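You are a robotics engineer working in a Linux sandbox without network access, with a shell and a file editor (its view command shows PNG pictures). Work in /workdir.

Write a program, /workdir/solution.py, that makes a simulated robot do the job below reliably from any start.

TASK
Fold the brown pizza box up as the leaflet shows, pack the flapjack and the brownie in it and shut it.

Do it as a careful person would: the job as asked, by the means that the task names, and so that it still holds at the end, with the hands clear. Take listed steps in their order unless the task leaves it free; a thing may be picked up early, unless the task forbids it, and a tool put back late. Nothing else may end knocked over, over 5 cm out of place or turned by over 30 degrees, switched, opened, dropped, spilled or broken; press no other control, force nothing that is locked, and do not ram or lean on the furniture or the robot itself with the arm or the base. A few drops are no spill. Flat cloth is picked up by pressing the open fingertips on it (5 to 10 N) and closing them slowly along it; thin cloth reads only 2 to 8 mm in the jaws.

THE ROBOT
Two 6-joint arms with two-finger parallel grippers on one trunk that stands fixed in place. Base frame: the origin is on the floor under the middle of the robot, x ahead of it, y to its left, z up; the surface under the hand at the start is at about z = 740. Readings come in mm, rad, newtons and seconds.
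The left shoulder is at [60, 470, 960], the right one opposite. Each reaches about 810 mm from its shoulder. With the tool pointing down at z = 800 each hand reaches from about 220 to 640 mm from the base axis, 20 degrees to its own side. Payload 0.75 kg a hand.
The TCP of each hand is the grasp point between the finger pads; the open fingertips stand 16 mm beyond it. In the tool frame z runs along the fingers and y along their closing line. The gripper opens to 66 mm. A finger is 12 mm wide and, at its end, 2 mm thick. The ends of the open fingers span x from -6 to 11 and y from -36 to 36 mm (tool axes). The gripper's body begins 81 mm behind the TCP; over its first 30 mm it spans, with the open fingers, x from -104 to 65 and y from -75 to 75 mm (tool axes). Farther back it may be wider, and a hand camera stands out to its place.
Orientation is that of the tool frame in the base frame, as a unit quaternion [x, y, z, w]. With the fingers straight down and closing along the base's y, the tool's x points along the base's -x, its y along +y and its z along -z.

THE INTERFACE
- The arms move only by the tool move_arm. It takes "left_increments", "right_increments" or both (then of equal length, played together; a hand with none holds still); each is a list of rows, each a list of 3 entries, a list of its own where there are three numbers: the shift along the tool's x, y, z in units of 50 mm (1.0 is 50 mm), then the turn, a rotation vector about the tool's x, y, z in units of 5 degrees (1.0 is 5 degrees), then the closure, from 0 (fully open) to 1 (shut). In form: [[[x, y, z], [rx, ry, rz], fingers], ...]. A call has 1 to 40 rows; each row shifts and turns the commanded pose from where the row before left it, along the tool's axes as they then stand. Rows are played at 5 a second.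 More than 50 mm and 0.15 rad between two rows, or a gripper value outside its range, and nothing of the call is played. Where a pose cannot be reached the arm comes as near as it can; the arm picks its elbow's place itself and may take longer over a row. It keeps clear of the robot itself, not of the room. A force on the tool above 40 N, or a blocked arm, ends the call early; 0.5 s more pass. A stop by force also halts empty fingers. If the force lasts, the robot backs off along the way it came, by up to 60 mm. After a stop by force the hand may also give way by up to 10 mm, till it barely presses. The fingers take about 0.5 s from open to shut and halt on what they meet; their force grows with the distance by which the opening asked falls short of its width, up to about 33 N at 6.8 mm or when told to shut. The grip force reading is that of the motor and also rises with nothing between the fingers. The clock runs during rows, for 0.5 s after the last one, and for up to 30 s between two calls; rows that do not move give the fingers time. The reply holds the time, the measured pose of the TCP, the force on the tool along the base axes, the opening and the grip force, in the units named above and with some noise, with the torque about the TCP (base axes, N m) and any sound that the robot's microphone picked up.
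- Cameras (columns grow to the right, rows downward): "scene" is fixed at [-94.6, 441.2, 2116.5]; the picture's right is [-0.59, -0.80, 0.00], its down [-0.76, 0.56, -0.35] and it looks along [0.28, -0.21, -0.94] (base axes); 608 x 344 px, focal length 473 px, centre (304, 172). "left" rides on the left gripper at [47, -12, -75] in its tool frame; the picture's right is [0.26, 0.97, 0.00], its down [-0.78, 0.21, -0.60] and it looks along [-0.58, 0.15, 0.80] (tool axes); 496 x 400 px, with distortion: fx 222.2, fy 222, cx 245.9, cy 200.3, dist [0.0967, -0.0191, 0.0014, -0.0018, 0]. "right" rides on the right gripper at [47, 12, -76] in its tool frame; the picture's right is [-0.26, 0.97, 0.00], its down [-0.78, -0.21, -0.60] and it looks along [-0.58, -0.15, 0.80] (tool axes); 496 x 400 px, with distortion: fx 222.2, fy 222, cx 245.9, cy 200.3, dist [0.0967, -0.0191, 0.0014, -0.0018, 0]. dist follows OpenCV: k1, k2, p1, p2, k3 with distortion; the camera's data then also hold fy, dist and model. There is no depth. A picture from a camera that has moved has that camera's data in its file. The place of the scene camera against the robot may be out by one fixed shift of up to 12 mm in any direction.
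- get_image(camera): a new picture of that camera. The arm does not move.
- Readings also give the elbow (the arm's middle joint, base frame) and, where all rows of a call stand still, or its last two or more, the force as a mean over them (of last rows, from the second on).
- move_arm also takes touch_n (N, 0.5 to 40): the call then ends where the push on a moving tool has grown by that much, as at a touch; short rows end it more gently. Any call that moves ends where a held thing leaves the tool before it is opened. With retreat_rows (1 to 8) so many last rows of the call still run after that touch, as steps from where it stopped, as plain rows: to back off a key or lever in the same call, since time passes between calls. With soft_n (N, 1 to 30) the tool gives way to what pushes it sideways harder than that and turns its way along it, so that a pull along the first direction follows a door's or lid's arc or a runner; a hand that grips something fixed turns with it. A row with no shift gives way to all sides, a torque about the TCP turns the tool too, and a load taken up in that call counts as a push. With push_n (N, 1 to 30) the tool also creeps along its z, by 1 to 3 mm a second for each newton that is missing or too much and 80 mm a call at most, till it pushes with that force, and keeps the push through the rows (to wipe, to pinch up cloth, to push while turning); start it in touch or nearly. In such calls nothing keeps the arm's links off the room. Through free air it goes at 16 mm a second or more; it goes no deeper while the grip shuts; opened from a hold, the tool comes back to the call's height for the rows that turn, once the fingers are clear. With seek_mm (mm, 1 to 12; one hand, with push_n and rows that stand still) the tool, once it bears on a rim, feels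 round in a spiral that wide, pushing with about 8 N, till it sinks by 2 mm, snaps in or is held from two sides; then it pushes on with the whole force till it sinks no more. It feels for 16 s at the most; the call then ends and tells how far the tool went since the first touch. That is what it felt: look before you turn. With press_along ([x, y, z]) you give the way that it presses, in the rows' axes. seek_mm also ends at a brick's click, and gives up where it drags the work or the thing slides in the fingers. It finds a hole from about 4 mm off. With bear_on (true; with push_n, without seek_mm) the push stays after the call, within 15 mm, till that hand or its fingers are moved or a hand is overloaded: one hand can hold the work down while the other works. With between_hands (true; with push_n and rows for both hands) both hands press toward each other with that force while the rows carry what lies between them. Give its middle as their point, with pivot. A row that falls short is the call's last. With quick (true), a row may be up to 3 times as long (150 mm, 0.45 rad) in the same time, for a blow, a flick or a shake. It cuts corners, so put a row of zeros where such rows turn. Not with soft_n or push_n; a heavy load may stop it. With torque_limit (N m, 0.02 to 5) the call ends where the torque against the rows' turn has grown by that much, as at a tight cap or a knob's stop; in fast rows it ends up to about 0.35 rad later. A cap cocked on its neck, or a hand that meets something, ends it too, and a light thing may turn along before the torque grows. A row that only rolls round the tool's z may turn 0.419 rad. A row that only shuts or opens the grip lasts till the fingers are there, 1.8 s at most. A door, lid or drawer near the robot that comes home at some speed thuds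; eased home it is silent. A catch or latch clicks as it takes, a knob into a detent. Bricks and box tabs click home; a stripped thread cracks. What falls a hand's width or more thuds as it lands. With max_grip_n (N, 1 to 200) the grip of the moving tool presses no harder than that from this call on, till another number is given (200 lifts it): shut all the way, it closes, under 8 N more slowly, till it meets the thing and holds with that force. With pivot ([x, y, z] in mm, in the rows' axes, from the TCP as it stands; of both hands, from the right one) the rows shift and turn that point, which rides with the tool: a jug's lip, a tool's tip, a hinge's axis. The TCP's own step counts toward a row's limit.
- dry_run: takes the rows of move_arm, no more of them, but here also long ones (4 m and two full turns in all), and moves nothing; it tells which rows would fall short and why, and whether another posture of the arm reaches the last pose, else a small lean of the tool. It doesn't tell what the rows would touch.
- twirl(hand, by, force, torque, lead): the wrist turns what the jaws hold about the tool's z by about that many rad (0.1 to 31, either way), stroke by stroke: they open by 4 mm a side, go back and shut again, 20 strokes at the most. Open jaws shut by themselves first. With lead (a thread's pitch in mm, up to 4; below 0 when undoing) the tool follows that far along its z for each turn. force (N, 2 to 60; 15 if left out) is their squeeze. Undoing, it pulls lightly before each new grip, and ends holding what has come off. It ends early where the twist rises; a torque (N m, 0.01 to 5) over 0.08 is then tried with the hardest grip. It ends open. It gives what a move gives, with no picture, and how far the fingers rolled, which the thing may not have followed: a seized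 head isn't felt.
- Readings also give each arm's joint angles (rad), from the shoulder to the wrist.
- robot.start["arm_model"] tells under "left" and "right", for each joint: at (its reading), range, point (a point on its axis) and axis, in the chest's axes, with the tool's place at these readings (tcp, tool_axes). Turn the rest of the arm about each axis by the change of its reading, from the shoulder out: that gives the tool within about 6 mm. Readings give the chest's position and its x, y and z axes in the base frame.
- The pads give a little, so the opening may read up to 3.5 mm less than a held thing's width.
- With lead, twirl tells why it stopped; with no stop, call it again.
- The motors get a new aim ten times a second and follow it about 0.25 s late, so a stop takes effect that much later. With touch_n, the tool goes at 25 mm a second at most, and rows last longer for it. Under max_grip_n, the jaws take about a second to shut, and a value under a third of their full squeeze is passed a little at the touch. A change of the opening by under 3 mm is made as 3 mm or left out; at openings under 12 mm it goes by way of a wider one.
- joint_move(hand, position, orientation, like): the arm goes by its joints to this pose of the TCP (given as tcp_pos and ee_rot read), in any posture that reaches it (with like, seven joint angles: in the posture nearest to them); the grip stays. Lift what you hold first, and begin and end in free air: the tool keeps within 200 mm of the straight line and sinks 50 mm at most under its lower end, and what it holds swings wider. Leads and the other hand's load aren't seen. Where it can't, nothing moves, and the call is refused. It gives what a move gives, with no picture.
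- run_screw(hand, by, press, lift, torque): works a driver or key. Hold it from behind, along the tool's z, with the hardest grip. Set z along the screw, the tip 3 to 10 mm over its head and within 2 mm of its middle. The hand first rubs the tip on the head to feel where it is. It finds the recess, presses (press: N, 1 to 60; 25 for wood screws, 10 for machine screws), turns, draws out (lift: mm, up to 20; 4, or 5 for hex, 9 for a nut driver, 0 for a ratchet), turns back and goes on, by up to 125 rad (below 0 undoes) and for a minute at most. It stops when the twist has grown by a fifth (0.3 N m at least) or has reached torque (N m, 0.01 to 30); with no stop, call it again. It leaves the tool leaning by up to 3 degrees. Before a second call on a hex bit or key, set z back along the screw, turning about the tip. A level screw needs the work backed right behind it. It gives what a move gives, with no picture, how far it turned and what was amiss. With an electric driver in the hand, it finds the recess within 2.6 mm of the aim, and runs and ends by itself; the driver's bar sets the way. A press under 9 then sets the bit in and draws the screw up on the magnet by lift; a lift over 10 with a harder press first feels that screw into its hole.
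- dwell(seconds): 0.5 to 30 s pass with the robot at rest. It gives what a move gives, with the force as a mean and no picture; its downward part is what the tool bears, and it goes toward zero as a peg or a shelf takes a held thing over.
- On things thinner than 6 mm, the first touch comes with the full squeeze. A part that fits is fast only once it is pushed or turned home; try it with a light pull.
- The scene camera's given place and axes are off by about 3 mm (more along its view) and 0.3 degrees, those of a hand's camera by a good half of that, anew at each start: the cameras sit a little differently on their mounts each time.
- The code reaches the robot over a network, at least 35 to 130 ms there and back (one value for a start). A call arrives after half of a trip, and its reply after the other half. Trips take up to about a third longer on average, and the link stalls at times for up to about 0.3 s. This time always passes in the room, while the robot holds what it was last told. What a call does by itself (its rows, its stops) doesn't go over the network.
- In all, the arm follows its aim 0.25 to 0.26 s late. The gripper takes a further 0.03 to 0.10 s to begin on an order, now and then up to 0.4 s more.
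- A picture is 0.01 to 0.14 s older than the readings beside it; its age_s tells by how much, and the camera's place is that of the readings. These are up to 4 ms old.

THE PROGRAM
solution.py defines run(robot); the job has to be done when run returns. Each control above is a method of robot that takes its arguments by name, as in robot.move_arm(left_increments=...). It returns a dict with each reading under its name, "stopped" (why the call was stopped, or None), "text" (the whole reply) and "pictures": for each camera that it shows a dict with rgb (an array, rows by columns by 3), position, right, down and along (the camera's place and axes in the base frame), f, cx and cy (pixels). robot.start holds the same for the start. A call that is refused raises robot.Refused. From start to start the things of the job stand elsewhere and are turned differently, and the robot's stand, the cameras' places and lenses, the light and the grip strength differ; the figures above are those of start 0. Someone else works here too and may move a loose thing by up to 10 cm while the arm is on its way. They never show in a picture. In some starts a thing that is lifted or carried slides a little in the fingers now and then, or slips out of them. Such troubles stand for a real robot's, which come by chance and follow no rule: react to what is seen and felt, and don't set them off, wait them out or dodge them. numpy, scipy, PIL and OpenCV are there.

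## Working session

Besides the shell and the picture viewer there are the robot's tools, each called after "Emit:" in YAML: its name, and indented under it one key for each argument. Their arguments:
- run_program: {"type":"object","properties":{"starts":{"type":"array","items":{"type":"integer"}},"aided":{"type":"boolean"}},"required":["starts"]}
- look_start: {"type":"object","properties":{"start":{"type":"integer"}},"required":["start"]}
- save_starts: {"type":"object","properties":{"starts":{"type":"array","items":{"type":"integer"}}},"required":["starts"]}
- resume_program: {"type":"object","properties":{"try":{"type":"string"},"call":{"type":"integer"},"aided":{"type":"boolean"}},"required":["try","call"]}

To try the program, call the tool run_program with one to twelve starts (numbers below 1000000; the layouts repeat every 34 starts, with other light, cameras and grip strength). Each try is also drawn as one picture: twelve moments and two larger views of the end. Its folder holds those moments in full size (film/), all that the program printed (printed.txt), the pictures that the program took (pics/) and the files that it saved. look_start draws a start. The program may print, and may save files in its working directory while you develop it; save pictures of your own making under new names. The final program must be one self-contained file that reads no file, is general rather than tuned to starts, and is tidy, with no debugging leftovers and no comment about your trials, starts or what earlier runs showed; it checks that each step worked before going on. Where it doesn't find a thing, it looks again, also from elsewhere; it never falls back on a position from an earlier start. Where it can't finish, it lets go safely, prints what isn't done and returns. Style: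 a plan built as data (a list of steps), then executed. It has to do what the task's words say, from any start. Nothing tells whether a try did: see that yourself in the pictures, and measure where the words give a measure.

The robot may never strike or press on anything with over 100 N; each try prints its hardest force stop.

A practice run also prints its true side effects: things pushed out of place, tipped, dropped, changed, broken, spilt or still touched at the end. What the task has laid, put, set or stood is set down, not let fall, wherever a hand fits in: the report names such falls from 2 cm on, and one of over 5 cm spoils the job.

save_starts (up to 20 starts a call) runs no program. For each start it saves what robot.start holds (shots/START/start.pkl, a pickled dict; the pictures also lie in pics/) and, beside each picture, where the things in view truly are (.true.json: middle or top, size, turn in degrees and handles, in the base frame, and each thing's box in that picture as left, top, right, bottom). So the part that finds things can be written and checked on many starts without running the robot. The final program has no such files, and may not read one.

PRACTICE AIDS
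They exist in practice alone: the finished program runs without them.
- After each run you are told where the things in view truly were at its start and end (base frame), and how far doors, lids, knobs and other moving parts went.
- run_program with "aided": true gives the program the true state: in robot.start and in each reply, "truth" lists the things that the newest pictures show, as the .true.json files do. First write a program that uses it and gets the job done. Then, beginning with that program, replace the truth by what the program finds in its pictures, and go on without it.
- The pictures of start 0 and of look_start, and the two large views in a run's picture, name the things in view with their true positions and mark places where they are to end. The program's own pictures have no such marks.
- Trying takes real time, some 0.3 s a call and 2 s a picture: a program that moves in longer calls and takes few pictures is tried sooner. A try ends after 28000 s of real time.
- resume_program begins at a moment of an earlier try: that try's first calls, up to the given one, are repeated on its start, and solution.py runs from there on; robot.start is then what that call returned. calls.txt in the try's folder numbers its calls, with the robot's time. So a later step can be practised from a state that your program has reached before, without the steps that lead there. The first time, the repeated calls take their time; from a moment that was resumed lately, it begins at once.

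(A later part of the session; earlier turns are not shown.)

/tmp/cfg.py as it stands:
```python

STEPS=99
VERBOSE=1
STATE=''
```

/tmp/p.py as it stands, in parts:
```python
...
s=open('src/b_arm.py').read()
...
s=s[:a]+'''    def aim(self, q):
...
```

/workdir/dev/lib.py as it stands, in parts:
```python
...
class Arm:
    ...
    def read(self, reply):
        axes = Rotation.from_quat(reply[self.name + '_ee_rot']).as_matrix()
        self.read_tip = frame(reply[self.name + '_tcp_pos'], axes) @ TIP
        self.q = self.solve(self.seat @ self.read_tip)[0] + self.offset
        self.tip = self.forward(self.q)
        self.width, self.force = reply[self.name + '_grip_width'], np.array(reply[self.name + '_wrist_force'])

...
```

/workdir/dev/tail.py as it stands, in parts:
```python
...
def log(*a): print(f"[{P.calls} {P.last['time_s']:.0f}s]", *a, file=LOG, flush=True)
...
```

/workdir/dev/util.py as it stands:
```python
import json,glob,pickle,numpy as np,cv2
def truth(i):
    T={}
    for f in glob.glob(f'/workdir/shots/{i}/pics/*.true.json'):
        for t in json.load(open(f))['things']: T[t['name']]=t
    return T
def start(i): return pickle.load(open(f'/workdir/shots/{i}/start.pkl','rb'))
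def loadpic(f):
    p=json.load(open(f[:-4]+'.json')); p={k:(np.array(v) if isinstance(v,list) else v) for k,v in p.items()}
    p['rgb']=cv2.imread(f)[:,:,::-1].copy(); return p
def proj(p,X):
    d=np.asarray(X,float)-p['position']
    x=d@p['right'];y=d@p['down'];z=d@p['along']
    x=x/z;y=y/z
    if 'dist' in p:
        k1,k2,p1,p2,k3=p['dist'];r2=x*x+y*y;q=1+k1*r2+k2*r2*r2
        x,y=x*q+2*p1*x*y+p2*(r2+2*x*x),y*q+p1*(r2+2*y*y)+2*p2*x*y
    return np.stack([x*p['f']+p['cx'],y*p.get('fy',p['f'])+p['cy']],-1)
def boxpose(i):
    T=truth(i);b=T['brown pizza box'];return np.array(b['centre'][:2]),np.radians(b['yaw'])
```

```bash
cd /workdir; cat src/k_bars.py src/c_box.py; cat dev/tail.py
```

```text
# ---------------------------------------------------------------- handling the bars

BAR_GRIP = 4.0                         # well under what dents them
LIFT = 35.0
HANDY = 6.0                            # with this much to spare, a bar is within reach
GRIP_CHOICES = grid((-20, 0, 20), range(-50, 51, 10), (0, 180)).T          # along the bar, tilt, roll
GRIPS = shift(0, GRIP_CHOICES[0], 4 + 5 * sin(abs(GRIP_CHOICES[1]))) @ pointing(90, *GRIP_CHOICES[1:])
GRIP_COSTS = abs(GRIP_CHOICES[0]) / 5 + abs(GRIP_CHOICES[1]) / 12
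PACKING_GRIPS = abs(GRIP_CHOICES[1]) <= 20
PLAIN_GRIPS = (GRIP_CHOICES[0] == 0) & (GRIP_CHOICES[1] % 20 == 0)
CONTACTS = [turn('z', heading) @ shift(-half, along)                       # where to push, x pointing into the bar
            for heading in range(0, 360, 90) for half, along in ([(62.5, 0)] if heading % 180 else grid([26], (-35, 0, 35)))]
NUDGE_TILTS = np.arange(0, 49, 8)
GYRATION = 36.0                        # the mean distance of its underside from its middle


def spare_at(rig, arm, poses, gap, bar):
    """How much an arm has to spare with its hand at each of the poses, where it may touch only that bar.
    With no bar given, the loose things do not count."""
    spare = np.minimum(arm.solve(poses)[1], ENOUGH)
    able = spare > 0
    if able.any():
        balls = placed(poses[able], hand_balls(gap))
        loose = 2 * apart(balls, thinned(rig.room.loose_balls(bar), 12)) + 8 if bar else np.inf
        spare[able] = np.minimum(spare[able], np.minimum(rig.room.clearance(balls), loose).min(1))
    return spare


def grip_spare(rig, arm, bar, poses, which=slice(None)):
    """For each pose of a bar and each grip, how much the arm has to spare in taking it or laying it down so."""
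    hands = poses[..., None, :, :] @ GRIPS[which]
    spare = np.minimum(*(spare_at(rig, arm, shift(z=z) @ hands, OPEN, bar) for z in (0, 50))) - GRIP_COSTS[which]
    return np.minimum(spare, rig.room.clearance(placed(poses, BAR_BALLS)).min(-1, keepdims=True) + 18)


def ease(rig, poses):
    """How much an arm has to spare in reaching for a bar at each of the poses, in a grip that fits into the box."""
    return np.max([grip_spare(rig, arm, None, poses, PACKING_GRIPS) for arm in rig.arms], (0, -1))


def bar_room(rig, bar, poses):
    """How much room a bar has on the table at each of the poses."""
    balls = placed(poses, BAR_BALLS)
    room = np.minimum(rig.room.clearance(balls, low=True), apart(balls, thinned(rig.room.loose_balls(bar), 12)) + 8)
    return np.minimum(room, rig.room.support(balls[..., :3]) - 15).min(-1)


def settle(rig, arm, way):
    """Go to a waypoint, and tell the shift that makes up for how far off the fingers come to rest."""
    rig.go(arm, [replace(way, rest=1)])
    return shift(*(way.pose - arm.tip)[:3, 3].clip(-4, 4) / 2)


def check_bar(arm):
    if not arm.holds_bar:
        raise Trouble(f'the {arm.name} hand has no bar in it')


def take_bar(rig, arm, bar, grip):
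    rig.travel_to(arm, shift(z=50) @ bar.pose @ grip, OPEN)
    rig.confirm(arm, bar)
    correction = settle(rig, arm, Way(shift(z=22) @ bar.pose @ grip))
    rig.confirm(arm, bar)
    pose = correction @ bar.pose @ grip
    rig.go(arm, [Way(shift(z=22) @ pose), Way(pose, pace=8)])
    rig.go(arm, [Way(pose, 0, rest=7)], max_grip_n=BAR_GRIP)
    check_bar(arm)
    rig.go(arm, [Way(shift(z=LIFT) @ pose, 0, pace=8)])
    check_bar(arm)


def lay_bar(rig, arm, bar, grip, target, height):
    """Carry the bar that is held to so high over its target, lower it, let go and rise again."""
    pose = target @ grip
    rig.travel_to(arm, shift(z=height) @ pose, 0, bar, grip)
    pose = settle(rig, arm, Way(shift(z=15) @ pose, 0, pace=12)) @ pose
    check_bar(arm)
    rig.go(arm, [Way(pose, 0, pace=4, rest=1)])
    free = arm.width + 9
    rig.go(arm, [Way(pose, free, rest=4)])
    rig.room.put(bar, place_of(target))
    rig.go(arm, [Way(shift(z=max(height, 50)) @ pose, free, pace=12)], max_grip_n=FULL_GRIP)


def move_bar(rig, arm, bar, grip, target, height):
    """Take a bar to the target. If that fails while the bar is still held, it is laid back."""
    bar.lost = True
    take_bar(rig, arm, bar, grip)
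    try:
        lay_bar(rig, arm, bar, grip, target, height)
    except Trouble:
        if arm.holds_bar:
            arm.sync()
            lay_bar(rig, arm, bar, grip, bar.pose, LIFT)
        else:
            bar.expect_place(place_of(arm.tip @ inv(grip)), 30, 30)
        raise


def hindrance(clashes):
    """How bad it is to be in the way of these needs: the sooner the worse."""
    return np.r_[100, .85 ** np.arange(1, len(clashes))] @ clashes


def bar_hindrance(bar, needs):
    return hindrance([bar.height > 0 or in_the_way(bar, *need) for need in needs])


def parking_spots(rig, bar, needs, most):
    """Poses for a bar and their merit. Best are those clear of all needs; of use are those that hinder less than
    so much, and those from which an arm can take the bar on to one of these."""
    room = rig.room
    poses = on_table(*grid(range(200, 790, 30), range(-760, 950, 30), range(0, 180, 30)).T)
    poses = poses[(room.support(poses[:, :3, 3]) > 55) & (cdist(poses[:, :3, 3], room.cut_off).min(1) > 90)]
    poses = poses[bar_room(rig, bar, poses) > 15]
    if not standing_walls(room.box.angles):
        u, v, yaw = grid(range(-60, 61, 30), range(-120, 121, 30), range(0, 180, 30)).T
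        poses = np.vstack([poses, room.box.pose @ shift(u, v, CARD) @ turn('z', yaw)])
    poses = poses[ease(rig, poses) > 2 * HANDY]
    gaps = np.array([bar_gap(poses[:, None], thinned(floor, 8), on_table(*places[::-2].T)).min(1)
                     for floor, places in needs])
    hinders, on_card = hindrance(gaps < BAR_GAP + 6), poses[:, 2, 3] > TABLE
    merit = np.where(hinders > 0, gaps[0].clip(0, 45) / 9 - 3 * hinders, 24 + gaps.min(0).clip(0, 65) / 5)
    merit = direct = np.where((hinders <= most) & ~on_card, merit, -np.inf)
    for arm in () if bar.handed_on else rig.arms:
        spare = grip_spare(rig, arm, bar, poses, PLAIN_GRIPS)
        onward = np.where(spare > 8, direct[:, None], -np.inf).max(0, initial=-np.inf)
        merit = np.maximum(merit, np.where(spare > 10, onward + spare / 4, -np.inf).max(1) - 14 - 3 * on_card)
    return poses[np.isfinite(merit)], merit[np.isfinite(merit)]


def parking_options(rig, bar, spots, merit):
    """Score, arm, grip and pose for laying a bar on one of the spots."""
    for arm in rig.arms:
        pick = grip_spare(rig, arm, bar, bar.pose)
        for k, about in itertools.product(np.flatnonzero(pick > 0), (0, 180)):
            targets = spots @ turn('z', about)
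            spare = np.minimum(grip_spare(rig, arm, bar, targets, [k])[:, 0], pick[k])
            far = norm((targets - bar.pose)[:, :3, 3], axis=1)
            turned = abs(wrap(atan(targets[:, 1, 0], targets[:, 0, 0]) - bar.state[2]))
            scores = merit - far / 120 - turned / 60 - np.maximum(14 - spare, 0) ** 2 / 20
            scores[(spare < 2) | (far + turned < 25)] = -np.inf
            best = np.argsort(-scores)[:6]
            yield from ((scores[n], arm, GRIPS[k], targets[n]) for n in best if scores[n] > -np.inf)


def park(rig, bar, needs, most=0):
    """Lay a bar aside, where it hinders the needs by so much at the most. Tells whether there was a place for it."""
    for _ in range(6):
        options = list(parking_options(rig, bar, *parking_spots(rig, bar, needs, most)))
        if not options:
            break
        _, arm, grip, target = max(options, key=lambda option: option[0])
        start, end = (arm.solve(shift(z=LIFT) @ pose @ grip)[0] for pose in (bar.pose, target))
        if rig.route(arm, start, end, 0, bar, grip) is not None:
            move_bar(rig, arm, bar, grip, target, LIFT)
            rig.confirm(arm, bar)
            bar.lost, bar.handed_on = False, bar_hindrance(bar, needs) > most
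            rig.go_home(arm)
            return True
        rig.room.cut_off.append(target[:3, 3])
    return False


def pushed(contact, far):
    """Where a bar gets to, in its own frame, when a finger goes so far along the x of a frame on its side."""
    pose = shift()
    for _ in range(int(far / 5)):
        lever = (pose @ contact - pose)[1::-1, 3] * [-1, 1] / GYRATION
        step = np.linalg.solve(np.eye(2) + np.outer(lever, lever), 5 * contact[:2, 0])
        pose = shift(*step) @ pose @ turn('z', np.degrees(lever @ step / GYRATION))
    return pose


def stroke(rig, arm, bar, contact, far):
    """The poses, in the bar's frame, by which shut fingers best push so far at a contact, and their merit.
    The fingers may lean differently at the two ends."""
    azimuth, roll, tilt = grid(range(0, 360, 20), range(0, 360, 90), NUDGE_TILTS).T
    overhang = 12 * np.tan(np.radians(tilt + 15)) * np.maximum(-cos(azimuth), 0)
    hands = shift(-7 - overhang, 0, 4 + 5 * sin(tilt)) @ pointing(azimuth, tilt, roll)
    points = contact @ shift(np.array([-9, -9, far, far - 8]), 0, np.array([45, 0, 0, 45]))
    poses = (points[:, None] @ hands).reshape(2, 2, -1, len(NUDGE_TILTS), 4, 4)
    spare = spare_at(rig, arm, bar.pose @ poses, 0, bar).min(1)
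    merit = np.where(spare > -1, np.minimum(spare, 16) - NUDGE_TILTS / 8, -np.inf)
    k = merit.max(2).min(0).argmax()
    return merit.max(2)[:, k].min(), np.vstack([poses[end, :, k, merit[end, k].argmax()] for end in (0, 1)])


def nudge(rig, bar):
    """Push a bar that is hard to reach along the table with shut fingers. Tells whether that could be of use."""
    options, now = [], ease(rig, bar.pose)
    if now > HANDY:
        return False
    for contact, far in itertools.product(CONTACTS, (30, 50, 70)):
        moved = np.array([pushed(contact, part * far) for part in (0, .5, 1)])
        room, gain = bar_room(rig, bar, bar.pose @ moved), ease(rig, bar.pose @ moved[-1])
        if room[1:].min() >= min(10, room[0] - 3) and gain > now + 8:
            for arm in rig.arms:
                merit, line = stroke(rig, arm, bar, contact, far)
                options += [(merit + min(gain, 16) - far / 25, arm, line, moved[-1])] * int(merit > -np.inf)
    if not options:
        return False
    _, arm, line, move = max(options, key=lambda option: option[0])
    bar.lost = True
    rig.travel_to(arm, bar.pose @ line[0], 0)
    rig.confirm(arm, bar)
    rig.go(arm, [Way(pose, 0, pace=8) for pose in line[1:]], bar.pose)
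    bar.expect_place(place_of(bar.pose @ move), 12, 10)
    rig.go_home(arm)
    return True


def make_way(rig, bar, needs):
    """Do what can be done about a bar that is in the way of a need. Tells whether to choose the box's places anew."""
    hinders = bar_hindrance(bar, needs)
    if not hinders:
        return False
    if park(rig, bar, needs, hinders / 2) or bar.parking > PARKING and nudge(rig, bar):
        bar.parking = 2 * PARKING
        return True
    bar.parking *= 3
    return bar.parking < 30 * PARKING


class Pack(Step):
    """Lay a bar across the base of the box."""
    order = ('put', 'leave')

    def __init__(self, bar, v, front):
        self.bar, self.slot = bar, shift(0, v, CARD) @ turn('z', 90)
        self.front = front             # the bar has to lie behind this line

    @property
    def title(self):
        return f'pack the {self.bar.name}'

    def make_ready(self, rig, later):
        """A bar that is hard to reach waits till the other is out of the way, and is then brought nearer."""
        box, spare = rig.room.box, ease(rig, self.bar.pose)
        if spare > HANDY:
            return False
        if isinstance(later[0], Pack) and ease(rig, later[0].bar.pose) > spare:
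            self.bar, later[0].bar = later[0].bar, self.bar
            return True
        return nudge(rig, self.bar) or park(rig, self.bar, [(floor_balls([box.angles]), box.state[None, :3])])

    def parts(self, angles):
        return [(self.packing(grip, cost, about) for grip, cost in zip(GRIPS, GRIP_COSTS) for about in (0, 180))]

    def packing(self, grip, cost, about):
        put, pick = self.slot @ turn('z', about) @ grip, self.bar.pose @ grip
        return Role({'put': [Way(shift(z=75) @ put, 0), Way(put, 0)], 'leave': [Way(shift(z=75) @ put, 60)]}, cost,
                    (shift(z=50) @ pick, pick))

    def perform(self, rig, hand):
        grip = inv(self.bar.pose) @ hand.role.pick[-1]
        move_bar(rig, hand.arm, self.bar, grip, rig.room.box.pose @ hand.role.beats['put'][-1].pose @ inv(grip), 75)

    def done(self, rig):
        room, bar = rig.room, self.bar
        for aside in ASIDE[:2]:
            if bar.lost:
                find_bar([rig.look_over(room.box.pose[:3, 3], aside)], room, bar)
        u, v, _ = apply(inv(room.box.pose) @ bar.pose, with_column(BAR.border[0], 0)).T
        if bar.lost or abs(u).max() > 90 or v.max() > 93 or v.min() < self.front:
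            return False
        room.bars.remove(bar)
        return True

# ---------------------------------------------------------------- the things
# Box frame: origin under the middle of the base, x to the right side wall, y toward the lid.

CARD = 3.0
PARKING = 6.0                          # what it costs to lay a bar aside, where a move of the box costs about 3


@dataclass
class Panel:
    outline: np.ndarray                # on the flat blank
    parent: str = ''
    hinge: tuple = (0, 0, 0)           # a point of the crease, and the way from the panel across it

    @property
    def crease(self):
        """A frame on the table under the crease, its x pointing away from the panel."""
        return shift(*self.hinge[:2]) @ turn('z', self.hinge[2])


def both_sides(half):
    return np.array(half + [(-x, y) for x, y in reversed(half)], float)


def blank_panels():
    panels = {
        'base': Panel(both_sides([(86.5, -91.5), (86.5, 91.5)])),
        'front wall': Panel(both_sides([(88, -148.5), (88, -91.5)]), 'base', (0, -91.5, 90)),
        'wall top': Panel(both_sides([(84.2, -155.4), (84.2, -148.5)]), 'front wall', (0, -148.5, 90)),
        'inner wall': Panel(both_sides([(34, -211.5), (35, -214.5), (63, -214.5), (64, -211.5), (81.4, -211.5),
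                                        (84.2, -155.4)]), 'wall top', (0, -155.4, 90)),
        'back wall': Panel(both_sides([(88, 91.5), (88, 148.5)]), 'base', (0, 91.5, -90)),
        'lid': Panel(both_sides([(83.5, 148.5), (83.5, 322)]), 'back wall', (0, 148.5, -90)),
        'flap': Panel(both_sides([(78.3, 322), (66.4, 372)]), 'lid', (0, 322, -90)),
    }
    wall = np.array([(86.5, -88.3), (144.2, -88.3), (144.2, 88.3), (86.5, 88.3)])
    ear = np.array([(89, 88.3), (142.4, 88.3), (142.4, 126.5), (132.5, 148.2), (89, 148.2)])
    wing = np.array([(82, 154), (92, 156.7), (104, 164.3), (115.5, 178.5), (124, 192.5), (132, 209.5), (132, 296.5),
                     (82, 316.3)])
    for side, u in (('right', 1), ('left', -1)):
        panels[f'{side} wall'] = Panel(wall * [u, 1], 'base', (86.5 * u, 0, 90 + 90 * u))
        panels[f'{side} wing'] = Panel(wing * [u, 1], 'lid', (82 * u, 250, 90 + 90 * u))
        for end, v in (('back', 1), ('front', -1)):
            panels[f'{side} {end} ear'] = Panel(ear * [u, v], f'{side} wall', (86.5 * u, 88.3 * v, -90 * v))
    return panels


def rim(outline, spacing, inset=0.0):
    """Points along an outline, and the way outward at each."""
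    ahead = np.roll(outline, -1, 0)
    sense = np.sign((outline[:, 0] * ahead[:, 1] - outline[:, 1] * ahead[:, 0]).sum())
    points, normals = [], []
    for a, b in zip(outline, ahead):
        length, along = norm(b - a), unit(b - a)
        if length > 3 * inset:
            for s in np.linspace(inset, length - inset, int((length - 2 * inset) / spacing + 1.5)):
                points.append(a + along * s)
                normals.append(sense * np.array([along[1], -along[0]]))
    return np.array(points), np.array(normals)


def with_column(points, value):
    return np.c_[points, np.broadcast_to(value, len(points))]


class Shape:
    """Flat panels joined by creases. Its state is x, y, yaw and one angle for each panel."""

    def __init__(self, panels, thickness):
        self.panels, self.thickness, self.names = panels, thickness, list(panels)
        self.pivots = [p.crease @ shift(z=thickness / 2) for p in panels.values()]
        rims = [rim(p.outline, 5, 3) for p in panels.values()]
        self.rim, self.normal = np.vstack([r[0] for r in rims]), np.vstack([r[1] for r in rims])
        self.owner = np.concatenate([np.full(len(r[0]), k) for k, r in enumerate(rims)])
        self.border = [rim(p.outline, 20)[0] for p in panels.values()]

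    def parts(self, state):
        """For each panel, the pose that takes it from the flat blank to its place."""
        poses = {'': on_table(state[..., 0], state[..., 1], state[..., 2])}
        for k, ((name, panel), pivot) in enumerate(zip(self.panels.items(), self.pivots)):
            poses[name] = poses[panel.parent] @ pivot @ turn('y', state[..., 3 + k]) @ inv(pivot)
        return np.stack([poses[name] for name in self.names], -3)

    def state(self, angles, place=(0, 0, 0)):
        return np.r_[place, [angles.get(name, 0.0) for name in self.names]]

    def outlines(self, state):
        """For each panel, points round its underside where it is now."""
        return [apply(part, with_column(border, 0)) for part, border in zip(self.parts(state), self.border)]

    def balls(self, state, without=()):
        points = []
        for name, pose, border in zip(self.names, self.parts(state), self.border):
            middle = border.mean(0)
            for scale in (1, .65, .3) if np.ptp(border, axis=0).min() > 100 else (1,):
                if name not in without:
                    points.append(apply(pose, with_column(middle + scale * (border - middle), self.thickness / 2)))
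        return with_column(np.vstack(points), self.thickness / 2)


BOX = Shape(blank_panels(), CARD)
BAR = Shape({'bar': Panel(both_sides([(26, -62.5), (26, 62.5)]))}, 16.0)
BAR_BALLS = BAR.balls(BAR.state({})) - [0, 0, TABLE, 0]
# Weights for the logarithms of red, green and blue, over the table's, and a constant: 1 on that bar, 0 on card.
TINTS = {'flapjack': (-7.5, 14.4, -6.9, -.7), 'brownie': (5.7, -9.1, 3.4, 0)}


class Thing:
    """What is believed about one thing: its state and the covariance of that."""

    def __init__(self, shape, place):
        self.shape, self.state = shape, shape.state({}, place)
        self.cov = np.eye(len(self.state)) * 1e-6

    @property
    def pose(self):
        return on_table(*self.state[:3])

    @property
    def angles(self):
        return dict(zip(self.shape.names, self.state[3:]))

    def expect(self, index, value, spread):
        self.state[index] = value
        self.cov[index], self.cov[:, index] = 0, 0
        self.cov[index, index] = np.square(spread)

    def expect_place(self, place, mm, degrees):
        self.expect([0, 1, 2], place, [mm, mm, degrees])

    def expect_angles(self, angles, spread):
        for name, angle in angles.items():
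            self.expect(3 + self.shape.names.index(name), angle, spread)

    def roughly(self, mm, degrees, fold_degrees=0):
        """The same belief, but less sure of the place and of the creases that are folded."""
        belief = Thing(self.shape, self.state[:3])
        belief.expect_place(self.state[:3], mm, degrees)
        belief.expect_angles({name: angle for name, angle in self.angles.items() if abs(angle) > 3}, fold_degrees)
        return belief

    def balls(self):
        return self.shape.balls(self.state)



class Bar(Thing):
    def __init__(self, name):
        super().__init__(BAR, (400, 0, 0))
        self.name = name
        self.lost = True               # it may lie elsewhere
        self.height = 0.0              # of what it lies on
        self.parking = PARKING
        self.handed_on = False         # it has been laid down for the other arm to take

    @property
    def pose(self):
        return shift(z=self.height) @ super().pose


# ======================================================== development only
import pickle, base64, time, traceback, io
np.set_printoptions(precision=0, suppress=True, linewidth=200)
LOG = open('log.txt', 'w')
REF = {'': (0, 0), 'right side': (86.5, 0), 'left side': (-86.5, 0), 'back wall': (0, 91.5), 'front wall': (0, -91.5)}
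SHORT = {'right side': 'RS', 'left side': 'LS', 'right back ear': 'rb', 'left back ear': 'lb', 'right front ear': 'rf', 'left front ear': 'lf', 'front wall': 'FW', 'wall top': 'WT', 'inner wall': 'IW', 'back wall': 'BW', 'lid': 'LID', 'lid flap': 'FL', 'right lid wing': 'rw', 'left lid wing': 'lw'}
MINE = {'right wall': 'RS', 'left wall': 'LS', 'flap': 'FL', 'right wing': 'rw', 'left wing': 'lw'}
class Proxy:
    def __init__(s, robot, calls=0):
        s.robot, s.calls, s.last, s.start, s.truth, s.old = robot, calls, robot.start, robot.start, None, {}
        s.known, s.place, s.said = [], np.full(3, np.nan), []
    def __getattr__(s, name):
        def call(**kw):
            s.calls += 1
            reply = getattr(s.robot, name)(**kw)
            s.last = {**s.last, **reply}
            if reply.get('truth'):
                s.truth = reply['truth']; place = true_place_now()
                if np.isfinite(place).all(): s.place = place
                s.truth = list({x['name']: x for x in s.known + reply['truth']}.values()); s.known = s.truth
            if reply.get('stopped'): log('  STOPPED', reply['stopped'])
            for line in reply.get('text', '').splitlines():
                if not line.startswith(('time', 'left_', 'right_', 'chest', 'stopped in', 'left joints allow', 'right joints allow')) and name != 'get_image' and line.strip() and line not in s.said: log('  >', line[:200]); s.said += [line] * ('heard' not in line)
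            return reply
        return call
P = None
def log(*a): print(f"[{P.calls} {P.last['time_s']:.0f}s]", *a, file=LOG, flush=True)
def true_place(): return P.place
def true_place_now():
    t = {x['name'][16:]: x for x in P.truth or [] if x['name'].startswith('brown pizza box')}
    A = np.array([REF[k] for k in REF if k in t]); B = np.array([t[k].get('pivot', t[k]['centre'])[:2] for k in REF if k in t])
    if len(A) < 2: return np.full(3, np.nan)
    a = A - A.mean(0); b = B - B.mean(0); ang = atan((a[:, 0] * b[:, 1] - a[:, 1] * b[:, 0]).sum(), (a * b).sum())
    return np.r_[B.mean(0) - turn('z', ang)[:2, :2] @ A.mean(0), ang]
def true_angles():
    t = {x['name'][16:]: x for x in P.truth or [] if x['name'].startswith('brown pizza box')}
    return {SHORT[k]: t[k]['now'] for k in SHORT if k in t}
def changes():
    now = true_angles(); now.update(zip(('x', 'y', 'yaw'), true_place()))
    for x in P.truth or []:
        if x['name'] in ('flapjack', 'brownie'): now.update({x['name'][0] + k: v for k, v in zip(('x', 'y', 'z', 'yaw', 'tilt'), [*x['centre'], x['yaw'], x['tilt']])})
        if x['name'] == 'brown pizza box': now['tilt'] = x['tilt']
    out = {k: v for k, v in now.items() if abs(v - P.old.get(k, 0)) > 1.5}
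    P.old.update(out)
    return ' '.join(f'{k}={v:.0f}' for k, v in out.items())
def belief(rig):
    b = rig.room.box; t = true_angles(); mine = {MINE.get(k) or SHORT.get(k): v for k, v in b.angles.items()}
    if not t: return f'{b.state[:3]} ' + ' '.join(f'{k}={v:.0f}' for k, v in mine.items() if k and abs(v) > 3)
    return f'err {b.state[:3] - true_place()} ' + ' '.join(f'{k}:{mine[k]:.0f}/{v:.0f}' for k, v in t.items() if abs(mine[k] - v) > 2.5)
def wrap_fn(owner, name, before=None, after=None):
    f = getattr(owner, name) if owner else globals()[name]
    def g(*a, **k):
        if before: before(*a, **k)
        try: r = f(*a, **k)
        except Trouble as t:
            if not getattr(t, 'logged', 0): log(f'  TROUBLE in {name}: {t}', changes()); t.logged = 1
            raise
        if after: after(r, *a, **k)
        return r
    setattr(owner, name, g) if owner else globals().__setitem__(name, g)
def force(arm): return np.array(P.last[arm.name + '_wrist_force'])
def after_play(r, h, beat, *a, **k):
    if VERBOSE: log(f'   {h.arm.name[0]} {beat} lag{h.lag} F{h.frame[:3, :3].T @ force(h.arm)} w{h.arm.width:.0f}', f'H{a[0].lag} {h.frame[:3, :3].T @ force(a[0].arm)}' if a and beat in ('flick', 'tuck', 'roll') else '', changes())
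wrap_fn(Hand, 'play', after=after_play)
wrap_fn(Hand, 'come')
wrap_fn(Hand, 'hold_down', after=lambda r, h, *a, **k: VERBOSE and log(f'   held F{force(h.arm)} load{h.arm.load}', changes()))
wrap_fn(Crease, 'finger', after=lambda r, s, h: VERBOSE and log(f'    finger {np.array(r)} F{force(h.arm)}', changes()))
wrap_fn(Rig, 'confirm', after=lambda r, rig, arm, thing: VERBOSE and log(f'   {arm.name[0]} confirm', belief(rig) if thing.shape is BOX else thing.state[:3], changes()))
wrap_fn(Rig, 'withdraw')
def before_sync(a):
    if hasattr(a, 'sent'):
        v = to_vector(inv(a.sent) @ a.command(a.q))
        if norm(v[:3]) > 9: log('   sync', a.name, v)
wrap_fn(Arm, 'sync', before=before_sync)
wrap_fn(None, 'inspect', after=lambda r, rig, *a, **k: log('  inspect', belief(rig), '|', changes()))
wrap_fn(None, 'seek_bar', after=lambda r, rig, bar, *a: log('  seek_bar', bar.state[:3], changes()))
wrap_fn(None, 'seek_box', before=lambda *a: log('  seek_box'))
wrap_fn(None, 'park', after=lambda r, rig, bar, *s: log('  park at' if r else '  cannot-park', bar.state[:3], bar.handed_on, changes()))
wrap_fn(None, 'nudge', after=lambda r, rig, bar: r and log('  nudge to', bar.state[:3], changes()))
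wrap_fn(None, 'take_bar', after=lambda r, rig, arm, *a: log(f'  took w{arm.width} f{P.last[arm.name + "_grasp_force"]}', changes()))
wrap_fn(None, 'lay_bar', after=lambda r, rig, arm, *a: log('  laid', changes()))
wrap_fn(Slide, 'along', before=lambda s, rig, path: log('  slide', path[0], '->', path[-1]), after=lambda r, s, rig, path: log('  slid to', rig.room.box.state[:3], changes()))
wrap_fn(None, 'prepare', after=lambda c, rig, st, steps: log(f'  cast {c.arm.name} spare {c.spare:.0f} at', rig.room.box.state[:3]))
for cls in (Crease, Ear, RaiseFront, RollFront, RaiseLid, Shut, Pack): wrap_fn(cls, 'perform')
def dump(rig, plan):
    def thing(t): return dict(vars(t), shape=t.shape is BOX)
    return dict(calls=P.calls, arms=[dict(vars(a)) for a in rig.arms], leaflet=rig.room.leaflet, box=thing(rig.room.box), bars=[thing(b) for b in rig.room.bars], left=len(plan), old=P.old)
def restore(d):
    def thing(v, t): vars(t).update({k: x for k, x in v.items() if k != 'shape'}); return t
    rig = Rig.__new__(Rig); rig.robot, rig.heard, rig.arms = P, '', []
    for v in d['arms']:
        a = Arm.__new__(Arm); vars(a).update(v); rig.arms.append(a)
    rig.room = Room([a.shoulder for a in rig.arms]); rig.room.leaflet = d['leaflet']; rig.room.box = thing(d['box'], Thing(BOX, (0, 0, 0)))
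    rig.room.bars = [thing(b, Bar(b['name'])) for b in d['bars']]; P.old = d['old']
    return rig, make_plan(*([Bar('flapjack'), Bar('brownie')] + rig.room.bars)[-2:])[-d['left']:]
def run(robot):
    global P
    d = pickle.loads(base64.b64decode(STATE)) if STATE else None
    P = Proxy(robot, d['calls'] if d else 0)
    try:
        if d: rig, plan = restore(d)
        else:
            rig = Rig(P); survey(rig, [Bar(n) for n in TINTS]); plan = make_plan(*rig.room.bars)
            log('survey', belief(rig), [b.state[:3] for b in rig.room.bars], changes())
        stations = Stations(rig)
        for _ in range(STEPS):
            if not plan: log('ALL DONE'); break
            pickle.dump(dump(rig, plan), open(f'state{15 - len(plan)}.pkl', 'wb'))
            log(f'== {15 - len(plan)} {plan[0].title}')
            carry_out(rig, stations, plan); plan.pop(0)
        pickle.dump(dump(rig, plan), open(f'state{15 - len(plan)}.pkl', 'wb'))
    except Exception:
        print('FAILED', traceback.format_exc()[-700:], file=LOG, flush=True)
    P.get_image(camera='scene'); log('end', changes())
```

```bash
cd /workdir; ls runs | tail -20; cat dev/lg.sh; cat dev/sm.sh; ls runs/070*
```

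```text
064_start24
064_start3
065_start1
066_start1
067_start1
068_start3
069_start34
069_start35
069_start36
069_start38
069_start39
069_start43
070_start40
070_start41
070_start42
070_start44
070_start45
070_start47
070_start48
070_start49
#!/bin/bash
# lg.sh run-prefix [from [to]]
cd /workdir; for d in $(ls -d runs/$1 2>/dev/null || ls -d runs/$1*); do echo "## $d"; sed 's/  */ /g; s/\. / /g; s/\.\]/]/g; s/\[ /[/g; s/-0 /0 /g; s/-0\]/0]/g; s/ (the readings are.*//; s/the force on the tool passed its limit/force/' $d/log.txt | grep -v "joints allow" | sed -n "${2:-1},${3:-400}p" | cut -c1-${W:-170}; done
#!/bin/bash
# sm.sh run-prefix : only the notable lines of the logs
cd /workdir; for d in $(ls -d runs/$1 2>/dev/null || ls -d runs/$1*); do echo "## $d"; sed 's/  */ /g; s/\. / /g; s/\.\]/]/g; s/\[ /[/g; s/-0 /0 /g; s/-0\]/0]/g; s/ (the readings are.*//; s/the force on the tool passed its limit/force/' $d/log.txt | awk '/== /{h=$0;n++} /TROUBLE|STOPPED|seek_box|nudge|heard: [^c]|Error|Trouble|ALL DONE/{if(h)print h;h="";print} /inspect/{c[n]++; if(c[n]>0) last=$0} / slide /{s++} / park /{p++} END{print last; print "slides",s,"parks",p}' | cut -c1-${W:-150} | head -${2:-30}; done
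runs/070_start40:
calls.txt
film
film.png
log.txt
pics
printed.txt
solution.py
state0.pkl
state1.pkl
state10.pkl
state11.pkl
state12.pkl
state13.pkl
state14.pkl
state15.pkl
state2.pkl
state3.pkl
state4.pkl
state5.pkl
state6.pkl
state7.pkl
state8.pkl
state9.pkl

runs/070_start41:
calls.txt
film
film.png
log.txt
pics
printed.txt
solution.py
state0.pkl
state1.pkl
state10.pkl
state11.pkl
state12.pkl
state13.pkl
state14.pkl
state15.pkl
state2.pkl
state3.pkl
state4.pkl
state5.pkl
state6.pkl
state7.pkl
state8.pkl
state9.pkl

runs/070_start42:
calls.txt
film
film.png
log.txt
pics
printed.txt
solution.py
state0.pkl
state1.pkl
state10.pkl
state11.pkl
state12.pkl
state13.pkl
state14.pkl
state15.pkl
state2.pkl
state3.pkl
state4.pkl
state5.pkl
state6.pkl
state7.pkl
state8.pkl
state9.pkl

runs/070_start44:
calls.txt
film
film.png
log.txt
pics
printed.txt
solution.py
state0.pkl
state1.pkl
state10.pkl
state11.pkl
state12.pkl
state13.pkl
state14.pkl
state15.pkl
state2.pkl
state3.pkl
state4.pkl
state5.pkl
state6.pkl
state7.pkl
state8.pkl
state9.pkl

runs/070_start45:
calls.txt
film
film.png
log.txt
pics
printed.txt
solution.py
state0.pkl
state1.pkl
state10.pkl
state11.pkl
state12.pkl
state13.pkl
state14.pkl
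state15.pkl
state2.pkl
state3.pkl
state4.pkl
state5.pkl
state6.pkl
state7.pkl
state8.pkl
state9.pkl

runs/070_start47:
calls.txt
film
film.png
log.txt
pics
printed.txt
solution.py
state0.pkl
state1.pkl

runs/070_start48:
calls.txt
film
film.png
log.txt
pics
printed.txt
solution.py
state0.pkl
state1.pkl
state10.pkl
state11.pkl
state12.pkl
state13.pkl
state14.pkl
state15.pkl
state2.pkl
state3.pkl
state4.pkl
state5.pkl
state6.pkl
state7.pkl
state8.pkl
state9.pkl

runs/070_start49:
calls.txt
film
film.png
log.txt
pics
printed.txt
solution.py
state0.pkl
state1.pkl
state2.pkl
state3.pkl
state4.pkl
state5.pkl
state6.pkl
state7.pkl
```

```bash
cd /workdir; dev/lg.sh 070_start47 1 75
```

```text
## runs/070_start47
[33 100s] survey err [-4 -1 1] [array([554., -55., 36]), array([622., 118., 0])] x=356 y=283 yaw=70 fx=552 fy=-57 fz=748 fyaw=36 bx=621 by=117 bz=748
[33 100s] == 0 fold up the right wall
[33 100s] cannot-park [554 -55 36] False 
[33 100s] cannot-park [554 -55 36] False 
[36 135s] r confirm [549 -57 36] 
[38 145s] nudge to [508 -1 36] fx=519 fy=-4 fyaw=33
[42 153s] seek_bar [517 -4 34] 
[45 159s] l confirm [513 -7 34] 
[47 160s] l confirm [514 -8 34] 
[50 166s] took w50.2 f4.9 fx=517 fy=1 fz=779
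[56 183s] laid fx=258 fy=745 fz=748 fyaw=29
[58 183s] l confirm [255 743 30] 
[59 190s] park at [255 743 30] False 
[59 190s] cannot-park [622 118 0] False 
[59 190s] cannot-park [622 118 0] False 
[61 198s] TROUBLE in confirm: a thing is not where it was 
[65 207s] inspect err [-5 -2 1] | 
[69 215s] seek_bar [617 113 1] 
[69 215s] cannot-park [617 113 1] False 
[71 221s] l confirm [617 113 1] 
[73 230s] nudge to [592 104 36] bx=586 by=109 byaw=23
[77 238s] seek_bar [582 106 23] 
[79 244s] l confirm [581 107 23] 
[81 246s] l confirm [581 107 23] 
[84 252s] took w46.4 f3.2 bx=582 by=113 bz=774
[90 268s] laid bx=199 by=889 bz=748 byaw=59
[92 268s] l confirm [197 889 60] 
[93 276s] park at [197 889 60] False 
[93 276s] slide [351 280 71] -> [440 90 55]
[95 281s] l confirm err [-7 -2 1] 
[96 284s] l take lag[2 3 -1] F[1 3 17] w66 
[98 292s] l leave lag[-5 2 1] F[0 1 0] w66 x=440 y=107 yaw=58
[98 292s] slid to [440 90 55] 
[102 303s] inspect err [-4 -3 1] | 
[102 303s] cast left spare 18 at [436 105 59]
[104 313s] r confirm err [-3 -1 1] 
[105 316s] r hold lag[3 -4 5] F[-8 1 19] w0 x=441 y=109
[108 319s] held F[3 9 24] load[0 0 -31] x=440 y=106
[111 322s] l confirm err [-3 -4 1] 
[112 325s] l touch lag[0 2 0] F[0 5 14] w65 
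[113 327s] l push lag[-1 0 0] F[13 1 -1] w66 
[114 330s] l flick lag[5 0 -5] F[12 2 5] w66 H[-2 -3 0] [-7 1 27] RS=45
[114 330s] finger [44 57] F[5 11 5] 
[115 332s] l reach lag[1 3 -4] F[0 3 0] w66 RS=18
[116 338s] l bend lag[9 -4 4] F[5 6 11] w22 RS=140 rb=-11 rf=-11
[116 338s] finger [141 41] F[-3 7 11] 
[117 339s] finger [143 41] F[0 6 11] RS=142 rb=-16 rf=-16
[118 340s] finger [146 41] F[-2 6 13] RS=145 rb=-22 rf=-22
[119 341s] finger [147 41] F[0 6 13] rb=-27 rf=-27
[120 342s] finger [149 41] F[3 4 16] RS=149 rb=-33 rf=-33
[121 343s] finger [152 41] F[2 5 12] RS=152 rb=-45 rf=-45
[122 350s] finger [159 41] F[6 3 8] RS=158 rb=-69 rf=-69
[123 353s] l back lag[1 -2 0] F[0 0 0] w44 RS=94 rb=-37 rf=-37
[124 355s] r let go lag[1 -3 -2] F[0 -1 -1] w0 
[129 373s] inspect err [-5 -2 1] rb:-30/-37 rf:-30/-37 | 
[129 373s] == 1 fold up the left wall
[129 373s] slide [433 103 59] -> [460 60 143]
[131 377s] l confirm err [-4 -4 1] rb:-30/-37 rf:-30/-37 
[132 381s] l take lag[1 6 -5] F[1 0 -2] w2 x=435 y=104
[135 390s] l leave lag[1 4 -1] F[0 1 -1] w30 x=467 y=61 yaw=142
[135 390s] slid to [460 60 143] 
[139 402s] inspect err [-5 -3 1] rb:-30/-37 rf:-30/-37 | 
[139 402s] cast right spare 8 at [462 57 143]
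[142 409s] l confirm err [-7 1 1] rb:-30/-37 rf:-30/-37 
[143 412s] l hold lag[0 -2 0] F[5 -1 18] w0 
[146 416s] held F[-1 3 26] load[0 0 -21] 
[149 419s] r confirm err [0 1 1] rb:-30/-37 rf:-30/-37 
[150 422s] r touch lag[-6 -1 0] F[4 13 12] w65 
[151 424s] r push lag[4 -2 0] F[-12 -2 -1] w66 
[152 426s] r flick lag[68 7 -30] F[-2 -6 -2] w66 H[-3 -1 0] [8 0 24] x=469 y=59
[152 426s] finger [162 33] F[5 3 -2] 
[152 426s] TROUBLE in perform: the finger slipped off the edge 
[160 448s] inspect err [-4 -3 1] LS:-3/0 rb:-30/-37 rf:-30/-37 | 
[160 448s] cast right spare 8 at [465 55 143]
[163 455s] l confirm err [-8 1 1] LS:-3/0 rb:-30/-37 rf:-30/-37 
```

```bash
cd /workdir; cat > dev/flicks.py <<'EOF'
import re,glob,sys
for d in sorted(glob.glob('runs/06[49]_*')+glob.glob('runs/07*')):
    L=open(d+'/log.txt').read().splitlines()
    step=''
    for i,l in enumerate(L):
        if '==' in l: step=l.split('==')[1].strip()
        if ' push lag' in l:
            c=lambda s: re.sub(r'\s+',' ',re.sub(r'\.(?=[ \]])','',s.split(']',1)[1])).replace('[ ','[').replace('-0 ','0 ').strip()
            nxt=[x for x in L[i+1:i+6] if 'finger' in x]
            f=re.search(r'finger \[\s*(-?\d+)\.?\s+(-?\d+)',nxt[0]) if nxt else None
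            ok = f and 5<int(f[1])<110
            if len(sys.argv)>1 or not ok: print(d[5:].replace('_start','/'),step[:2],c(l)[:50].replace(' w66',''),'->',f.groups() if f else None)
EOF
python3 dev/flicks.py
```

```text
064/1 0  l push lag[-4 1 1] F[11 -2 -1] -> ('140', '25')
064/1 0  l push lag[-5 -1 1] F[12 -3 0] x=402 -> ('143', '27')
064/1 0  l push lag[-4 4 1] F[12 -4 -1] -> ('137', '28')
064/1 0  l push lag[-14 2 0] F[10 0 1] x=368 y=9 -> None
064/12 8  l push lag[-1 1 0] F[17 -2 -2] -> None
069/34 10 l push lag[-13 -29 6] F[-1 1 0] -> None
070/42 8  l push lag[-1 0 1] F[12 3 -0] -> ('127', '36')
070/45 1  r push lag[0 -3 1] F[-10 -1 -2] -> ('165', '33')
070/45 1  r push lag[0 3 1] F[-12 -3 -1] -> ('164', '42')
070/47 1  r push lag[4 -2 0] F[-12 -2 -1] -> ('162', '33')
070/47 1  r push lag[4 0 0] F[-13 -6 -1] -> ('160', '37')
070/47 1  r push lag[4 -1 0] F[-11 -6 -1] -> ('162', '32')
070/47 1  r push lag[4 -2 0] F[-11 -6 0] -> ('160', '32')
```

```bash
cd /workdir; python3 dev/flicks.py all | awk '{print}' | sed 's/ push lag//; s/ x=.*->/ ->/' | tr -d "'(),"| cut -c1-60 | paste - - | column -t -s$'\t' | head -70
```

```text
bash: column: command not found
```

```bash
cd /workdir; python3 dev/flicks.py all | grep -E "^[0-9/]+ [01] " | sed 's/ push lag//; s/ [xy]=.*->/ ->/' | tr -d "'(),"| cut -c1-60 | paste - - 
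```

```text
064/1 0  l[-4 1 1] F[11 -2 -1] -> 140 25	064/1 0  l[-5 -1 1] F[12 -3 0] -> 143 27
064/1 0  l[-4 4 1] F[12 -4 -1] -> 137 28	064/1 0  l[-14 2 0] F[10 0 1] -> None
064/12 0  l[-1 0 0] F[16 -2 -1] -> 51 56	064/12 1  r[0 2 1] F[-21 -1 2] -> 45 57
064/24 0  l[-3 0 1] F[14 1 0] -> 53 57	064/24 1  l[0 0 0] F[-19 -1 2] -> 44 57
064/3 0  l[-2 2 0] F[15 1 -1] -> 53 57	064/3 1  r[2 -1 2] F[-16 1 1] -> 43 57
069/34 0  l[-2 1 1] F[15 -3 -2] -> 48 57	069/34 1  l[2 2 -0] F[-18 10 5] -> 33 57
069/35 0  l[-4 0 0] F[13 -4 -2] -> 43 55	069/35 1  r[2 2 1] F[-16 0 0] -> 43 57
069/36 0  r[0 -2 0] F[16 2 -2] -> 51 57	069/36 1  l[1 1 -0] F[-16 4 0] -> 38 57
069/38 0  l[-3 1 -0] F[14 -3 -0] -> 45 57	069/38 1  r[2 1 1] F[-21 0 2] -> 40 57
069/39 0  l[0 4 0] F[19 0 1] -> 53 57	069/39 1  r[2 -3 0] F[-16 -5 4] -> 30 58
069/43 0  l[-2 -5 2] F[13 -4 -2] RS=2 -> 82 37	069/43 1  r[3 0 0] F[-12 -4 -1] -> 44 57
070/40 0  l[-3 1 0] F[16 -1 0] -> 51 56	070/40 1  l[1 0 1] F[-15 3 1] -> 36 58
070/41 0  l[-4 3 1] F[12 -2 -1] -> 49 57	070/41 1  r[1 -3 1] F[-19 -2 0] -> 34 57
070/42 0  l[-2 0 0] F[12 -2 3] -> 43 57	070/42 1  r[2 -4 2] F[-18 -1 1] -> 32 57
070/44 0  l[-2 1 -0] F[12 -2 -0] -> 47 56	070/44 1  r[1 1 -0] F[-14 -6 -1] -> 46 57
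070/45 0  l[-3 1 1] F[12 -3 1] -> 48 57	070/45 1  r[0 -3 1] F[-10 -1 -2] -> 165 33
070/45 1  r[0 3 1] F[-12 -3 -1] -> 164 42	070/45 1  r[2 -2 1] F[-11 2 1] -> 77 26
070/47 0  l[-1 0 0] F[13 1 -1] -> 44 57	070/47 1  r[4 -2 0] F[-12 -2 -1] -> 162 33
070/47 1  r[4 0 0] F[-13 -6 -1] -> 160 37	070/47 1  r[4 -1 0] F[-11 -6 -1] -> 162 32
070/47 1  r[4 -2 0] F[-11 -6 0] -> 160 32	070/48 0  l[0 1 0] F[13 -2 -1] -> 42 57
070/48 1  r[1 0 1] F[-17 0 0] -> 57 57	070/49 0  l[-3 -3 -0] F[13 -4 -1] -> 47 57
070/49 1  r[4 2 0] F[-23 -3 5] -> 30 56	
```

```bash
cd /workdir; cat dev/off.py | head -70; cat dev/go.py
```

```text
"""offline helpers"""
import sys,time,pickle,glob,json;sys.path.insert(0,'/workdir/dev')
import util,flatfit
from lib import *
np.set_printoptions(precision=1,suppress=True,linewidth=200)
class R: pass
def true_place(i): return place_of(flatfit.true_box(list(util.truth(i%34).values())))
def mkbars(places):
    bars=[Bar(k) for k in TINTS]
    for b,p in zip(bars,places): b.state[:3]=p;b.lost=False
    return bars
def oldbar(v,k):
    t=Bar(list(TINTS)[k]);vars(t).update({k:x for k,x in v.items() if k!='shape'});return t
def load(run):
    r=R();r.start=pickle.load(open(run+'/start.pkl','rb'));rig=Rig(r);arms={a.name:a for a in rig.arms}
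    return rig,[View(p,arms.get(n)) for p,n,q in pickle.load(open(run+'/views.pkl','rb'))]
def overlay(view,shape,state,pose=None,s=1):
    pose=view.pose if pose is None else pose
    im=cv2.resize(view.rgb.astype(np.uint8)[:,:,::-1],None,fx=s,fy=s,interpolation=cv2.INTER_CUBIC)
    pts,owner,out,tg=match_outline(view,shape,state,pose,3)
    u=view.project(apply(shape.parts(state)[owner],pts[:,None])[:,0],pose)
    for p,t in zip(u,tg):
        ok=np.isfinite(t[0]) and norm(t-p)<1.3
        cv2.circle(im,(int((p[0]+.5)*s),int((p[1]+.5)*s)),1 if s>1 else 0,(0,255,0) if ok else (0,0,255),-1)
    return im
def mont(ims,cols,out='/tmp/m.png'):
    H=max(i.shape[0] for i in ims);W=max(i.shape[1] for i in ims);M=np.zeros((-(-len(ims)//cols)*H,cols*W,3),np.uint8)
    for k,im in enumerate(ims): M[k//cols*H:k//cols*H+im.shape[0],k%cols*W:k%cols*W+im.shape[1]]=im
    cv2.imwrite(out,M)
def loadcal(run):
    rig,views=load(run);c,p=pickle.load(open(run+'/cal.pkl','rb'))
    for a,(o,cam,s) in zip(rig.arms,c): a.offset,a.camera,a.seat=o,cam,s
    rig.room.box=Thing(BOX,p);return rig,views
RUNS=sorted(r[:-8] for r in glob.glob('runs/04[56]_start*/cal.pkl'))
def loadroom(run):
    rig,views=loadcal(run);l,e,b,bars=pickle.load(open(run+'/room.pkl','rb'));rig.room.leaflet=l;rig.room.bars=mkbars(bars);return rig,views
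def truthrig(i):
    r=R();r.start=util.start(i);rig=Rig(r);l,b,bars=pickle.load(open('/workdir/dev/rooms.pkl','rb'))[i]
    rig.room.leaflet=l;rig.room.box=Thing(BOX,b);rig.room.bars=mkbars(bars)
    for a in rig.arms: a.q=a.goal=rig.home(a);a.tip=a.forward(a.q)
    return rig
def loadstate(run,k):
    d=pickle.load(open(sorted(glob.glob(f'/workdir/runs/{run}*'),key=len)[0]+f'/state{k}.pkl','rb'))
    def thing(v):
        t=Thing(BOX if v['shape'] else BAR,(0,0,0));vars(t).update({k:x for k,x in v.items() if k!='shape'});return t
    rig=Rig.__new__(Rig);rig.heard,rig.arms='',[]
    for v in d['arms']:
        a=Arm.__new__(Arm);vars(a).update(v);rig.arms.append(a)
    rig.room=Room([a.shoulder for a in rig.arms]);rig.room.leaflet=d['leaflet'];rig.room.box=thing(d['box'])
    bars=[oldbar(b,k) for k,b in enumerate(d['bars'])];rig.room.bars=bars[:d.get('loose',2)]
    return rig,make_plan(*([Bar('flapjack'),Bar('brownie')]+bars)[-2:])[-d['left']:]
def pic(run,n,rig):
    f=glob.glob(f'/workdir/runs/{run}*/pics/{n:03d}_*.png')[0];name=f[:-4].split('_')[-1]
    return View(util.loadpic(f),{a.name:a for a in rig.arms}.get(name))
def drawmap(rig,boxes=(),pts=(),s=.42):
    "top view: x up, y left"
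    im=np.full((int(1000*s),int(1500*s),3),255,np.uint8)
    def px(p): p=np.atleast_2d(p);return np.round(np.c_[(900-p[:,1])*s,(950-p[:,0])*s]).astype(np.int32)
    def poly(T,P,c,fill=False):
        q=px(apply(T,with_column(np.array(P,float),0)))
        cv2.fillPoly(im,[q],c) if fill else cv2.polylines(im,[q],True,c,1)
    L=rig.room.leaflet;poly(L,[(-450,-650),(250,-650),(250,650),(-450,650)],(225,225,225),1);poly(L,[(0,-210),(190,-210),(190,210),(0,210)],(200,120,0),1)
    poly(np.eye(4),[(175,-900),(175,900)],(0,0,0))
    for a in rig.arms: cv2.circle(im,tuple(map(int,px(a.shoulder)[0])),int(600*s),(150,150,150),1)
    for p,c in pts:
        for q in px(p): cv2.circle(im,tuple(map(int,q)),1,c,-1)
    for k,(st,c) in enumerate(list(boxes)+[(rig.room.box.state,(0,90,160))]):
        for part,pan in zip(BOX.parts(st),BOX.panels.values()): poly(part,pan.outline,c)
    for b in rig.room.bars: poly(b.pose,BAR.panels['bar'].outline,(0,0,200),1)
    return im
"""go.py [steps] [verbose] [run_dir step] : build a development solution.py"""
import sys,subprocess,base64,pickle,glob
steps=int(sys.argv[1]) if len(sys.argv)>1 else 99
verbose=int(sys.argv[2]) if len(sys.argv)>2 else 1
state=''
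if len(sys.argv)>4:
    d=sorted(glob.glob(f'/workdir/runs/{sys.argv[3]}*'),key=len)[0];raw=open(f'{d}/state{sys.argv[4]}.pkl','rb').read();state=base64.b64encode(raw).decode()
    print('resume',d.split('/')[-1],'call',pickle.loads(raw)['calls'])
extra=open(sys.argv[5]).read() if len(sys.argv)>5 else ''
open('/tmp/cfg.py','w').write(f'\nSTEPS={steps}\nVERBOSE={verbose}\nSTATE={state!r}\n'+extra)
subprocess.run(['/workdir/dev/b.sh','dev/tail.py','/tmp/cfg.py'])
```

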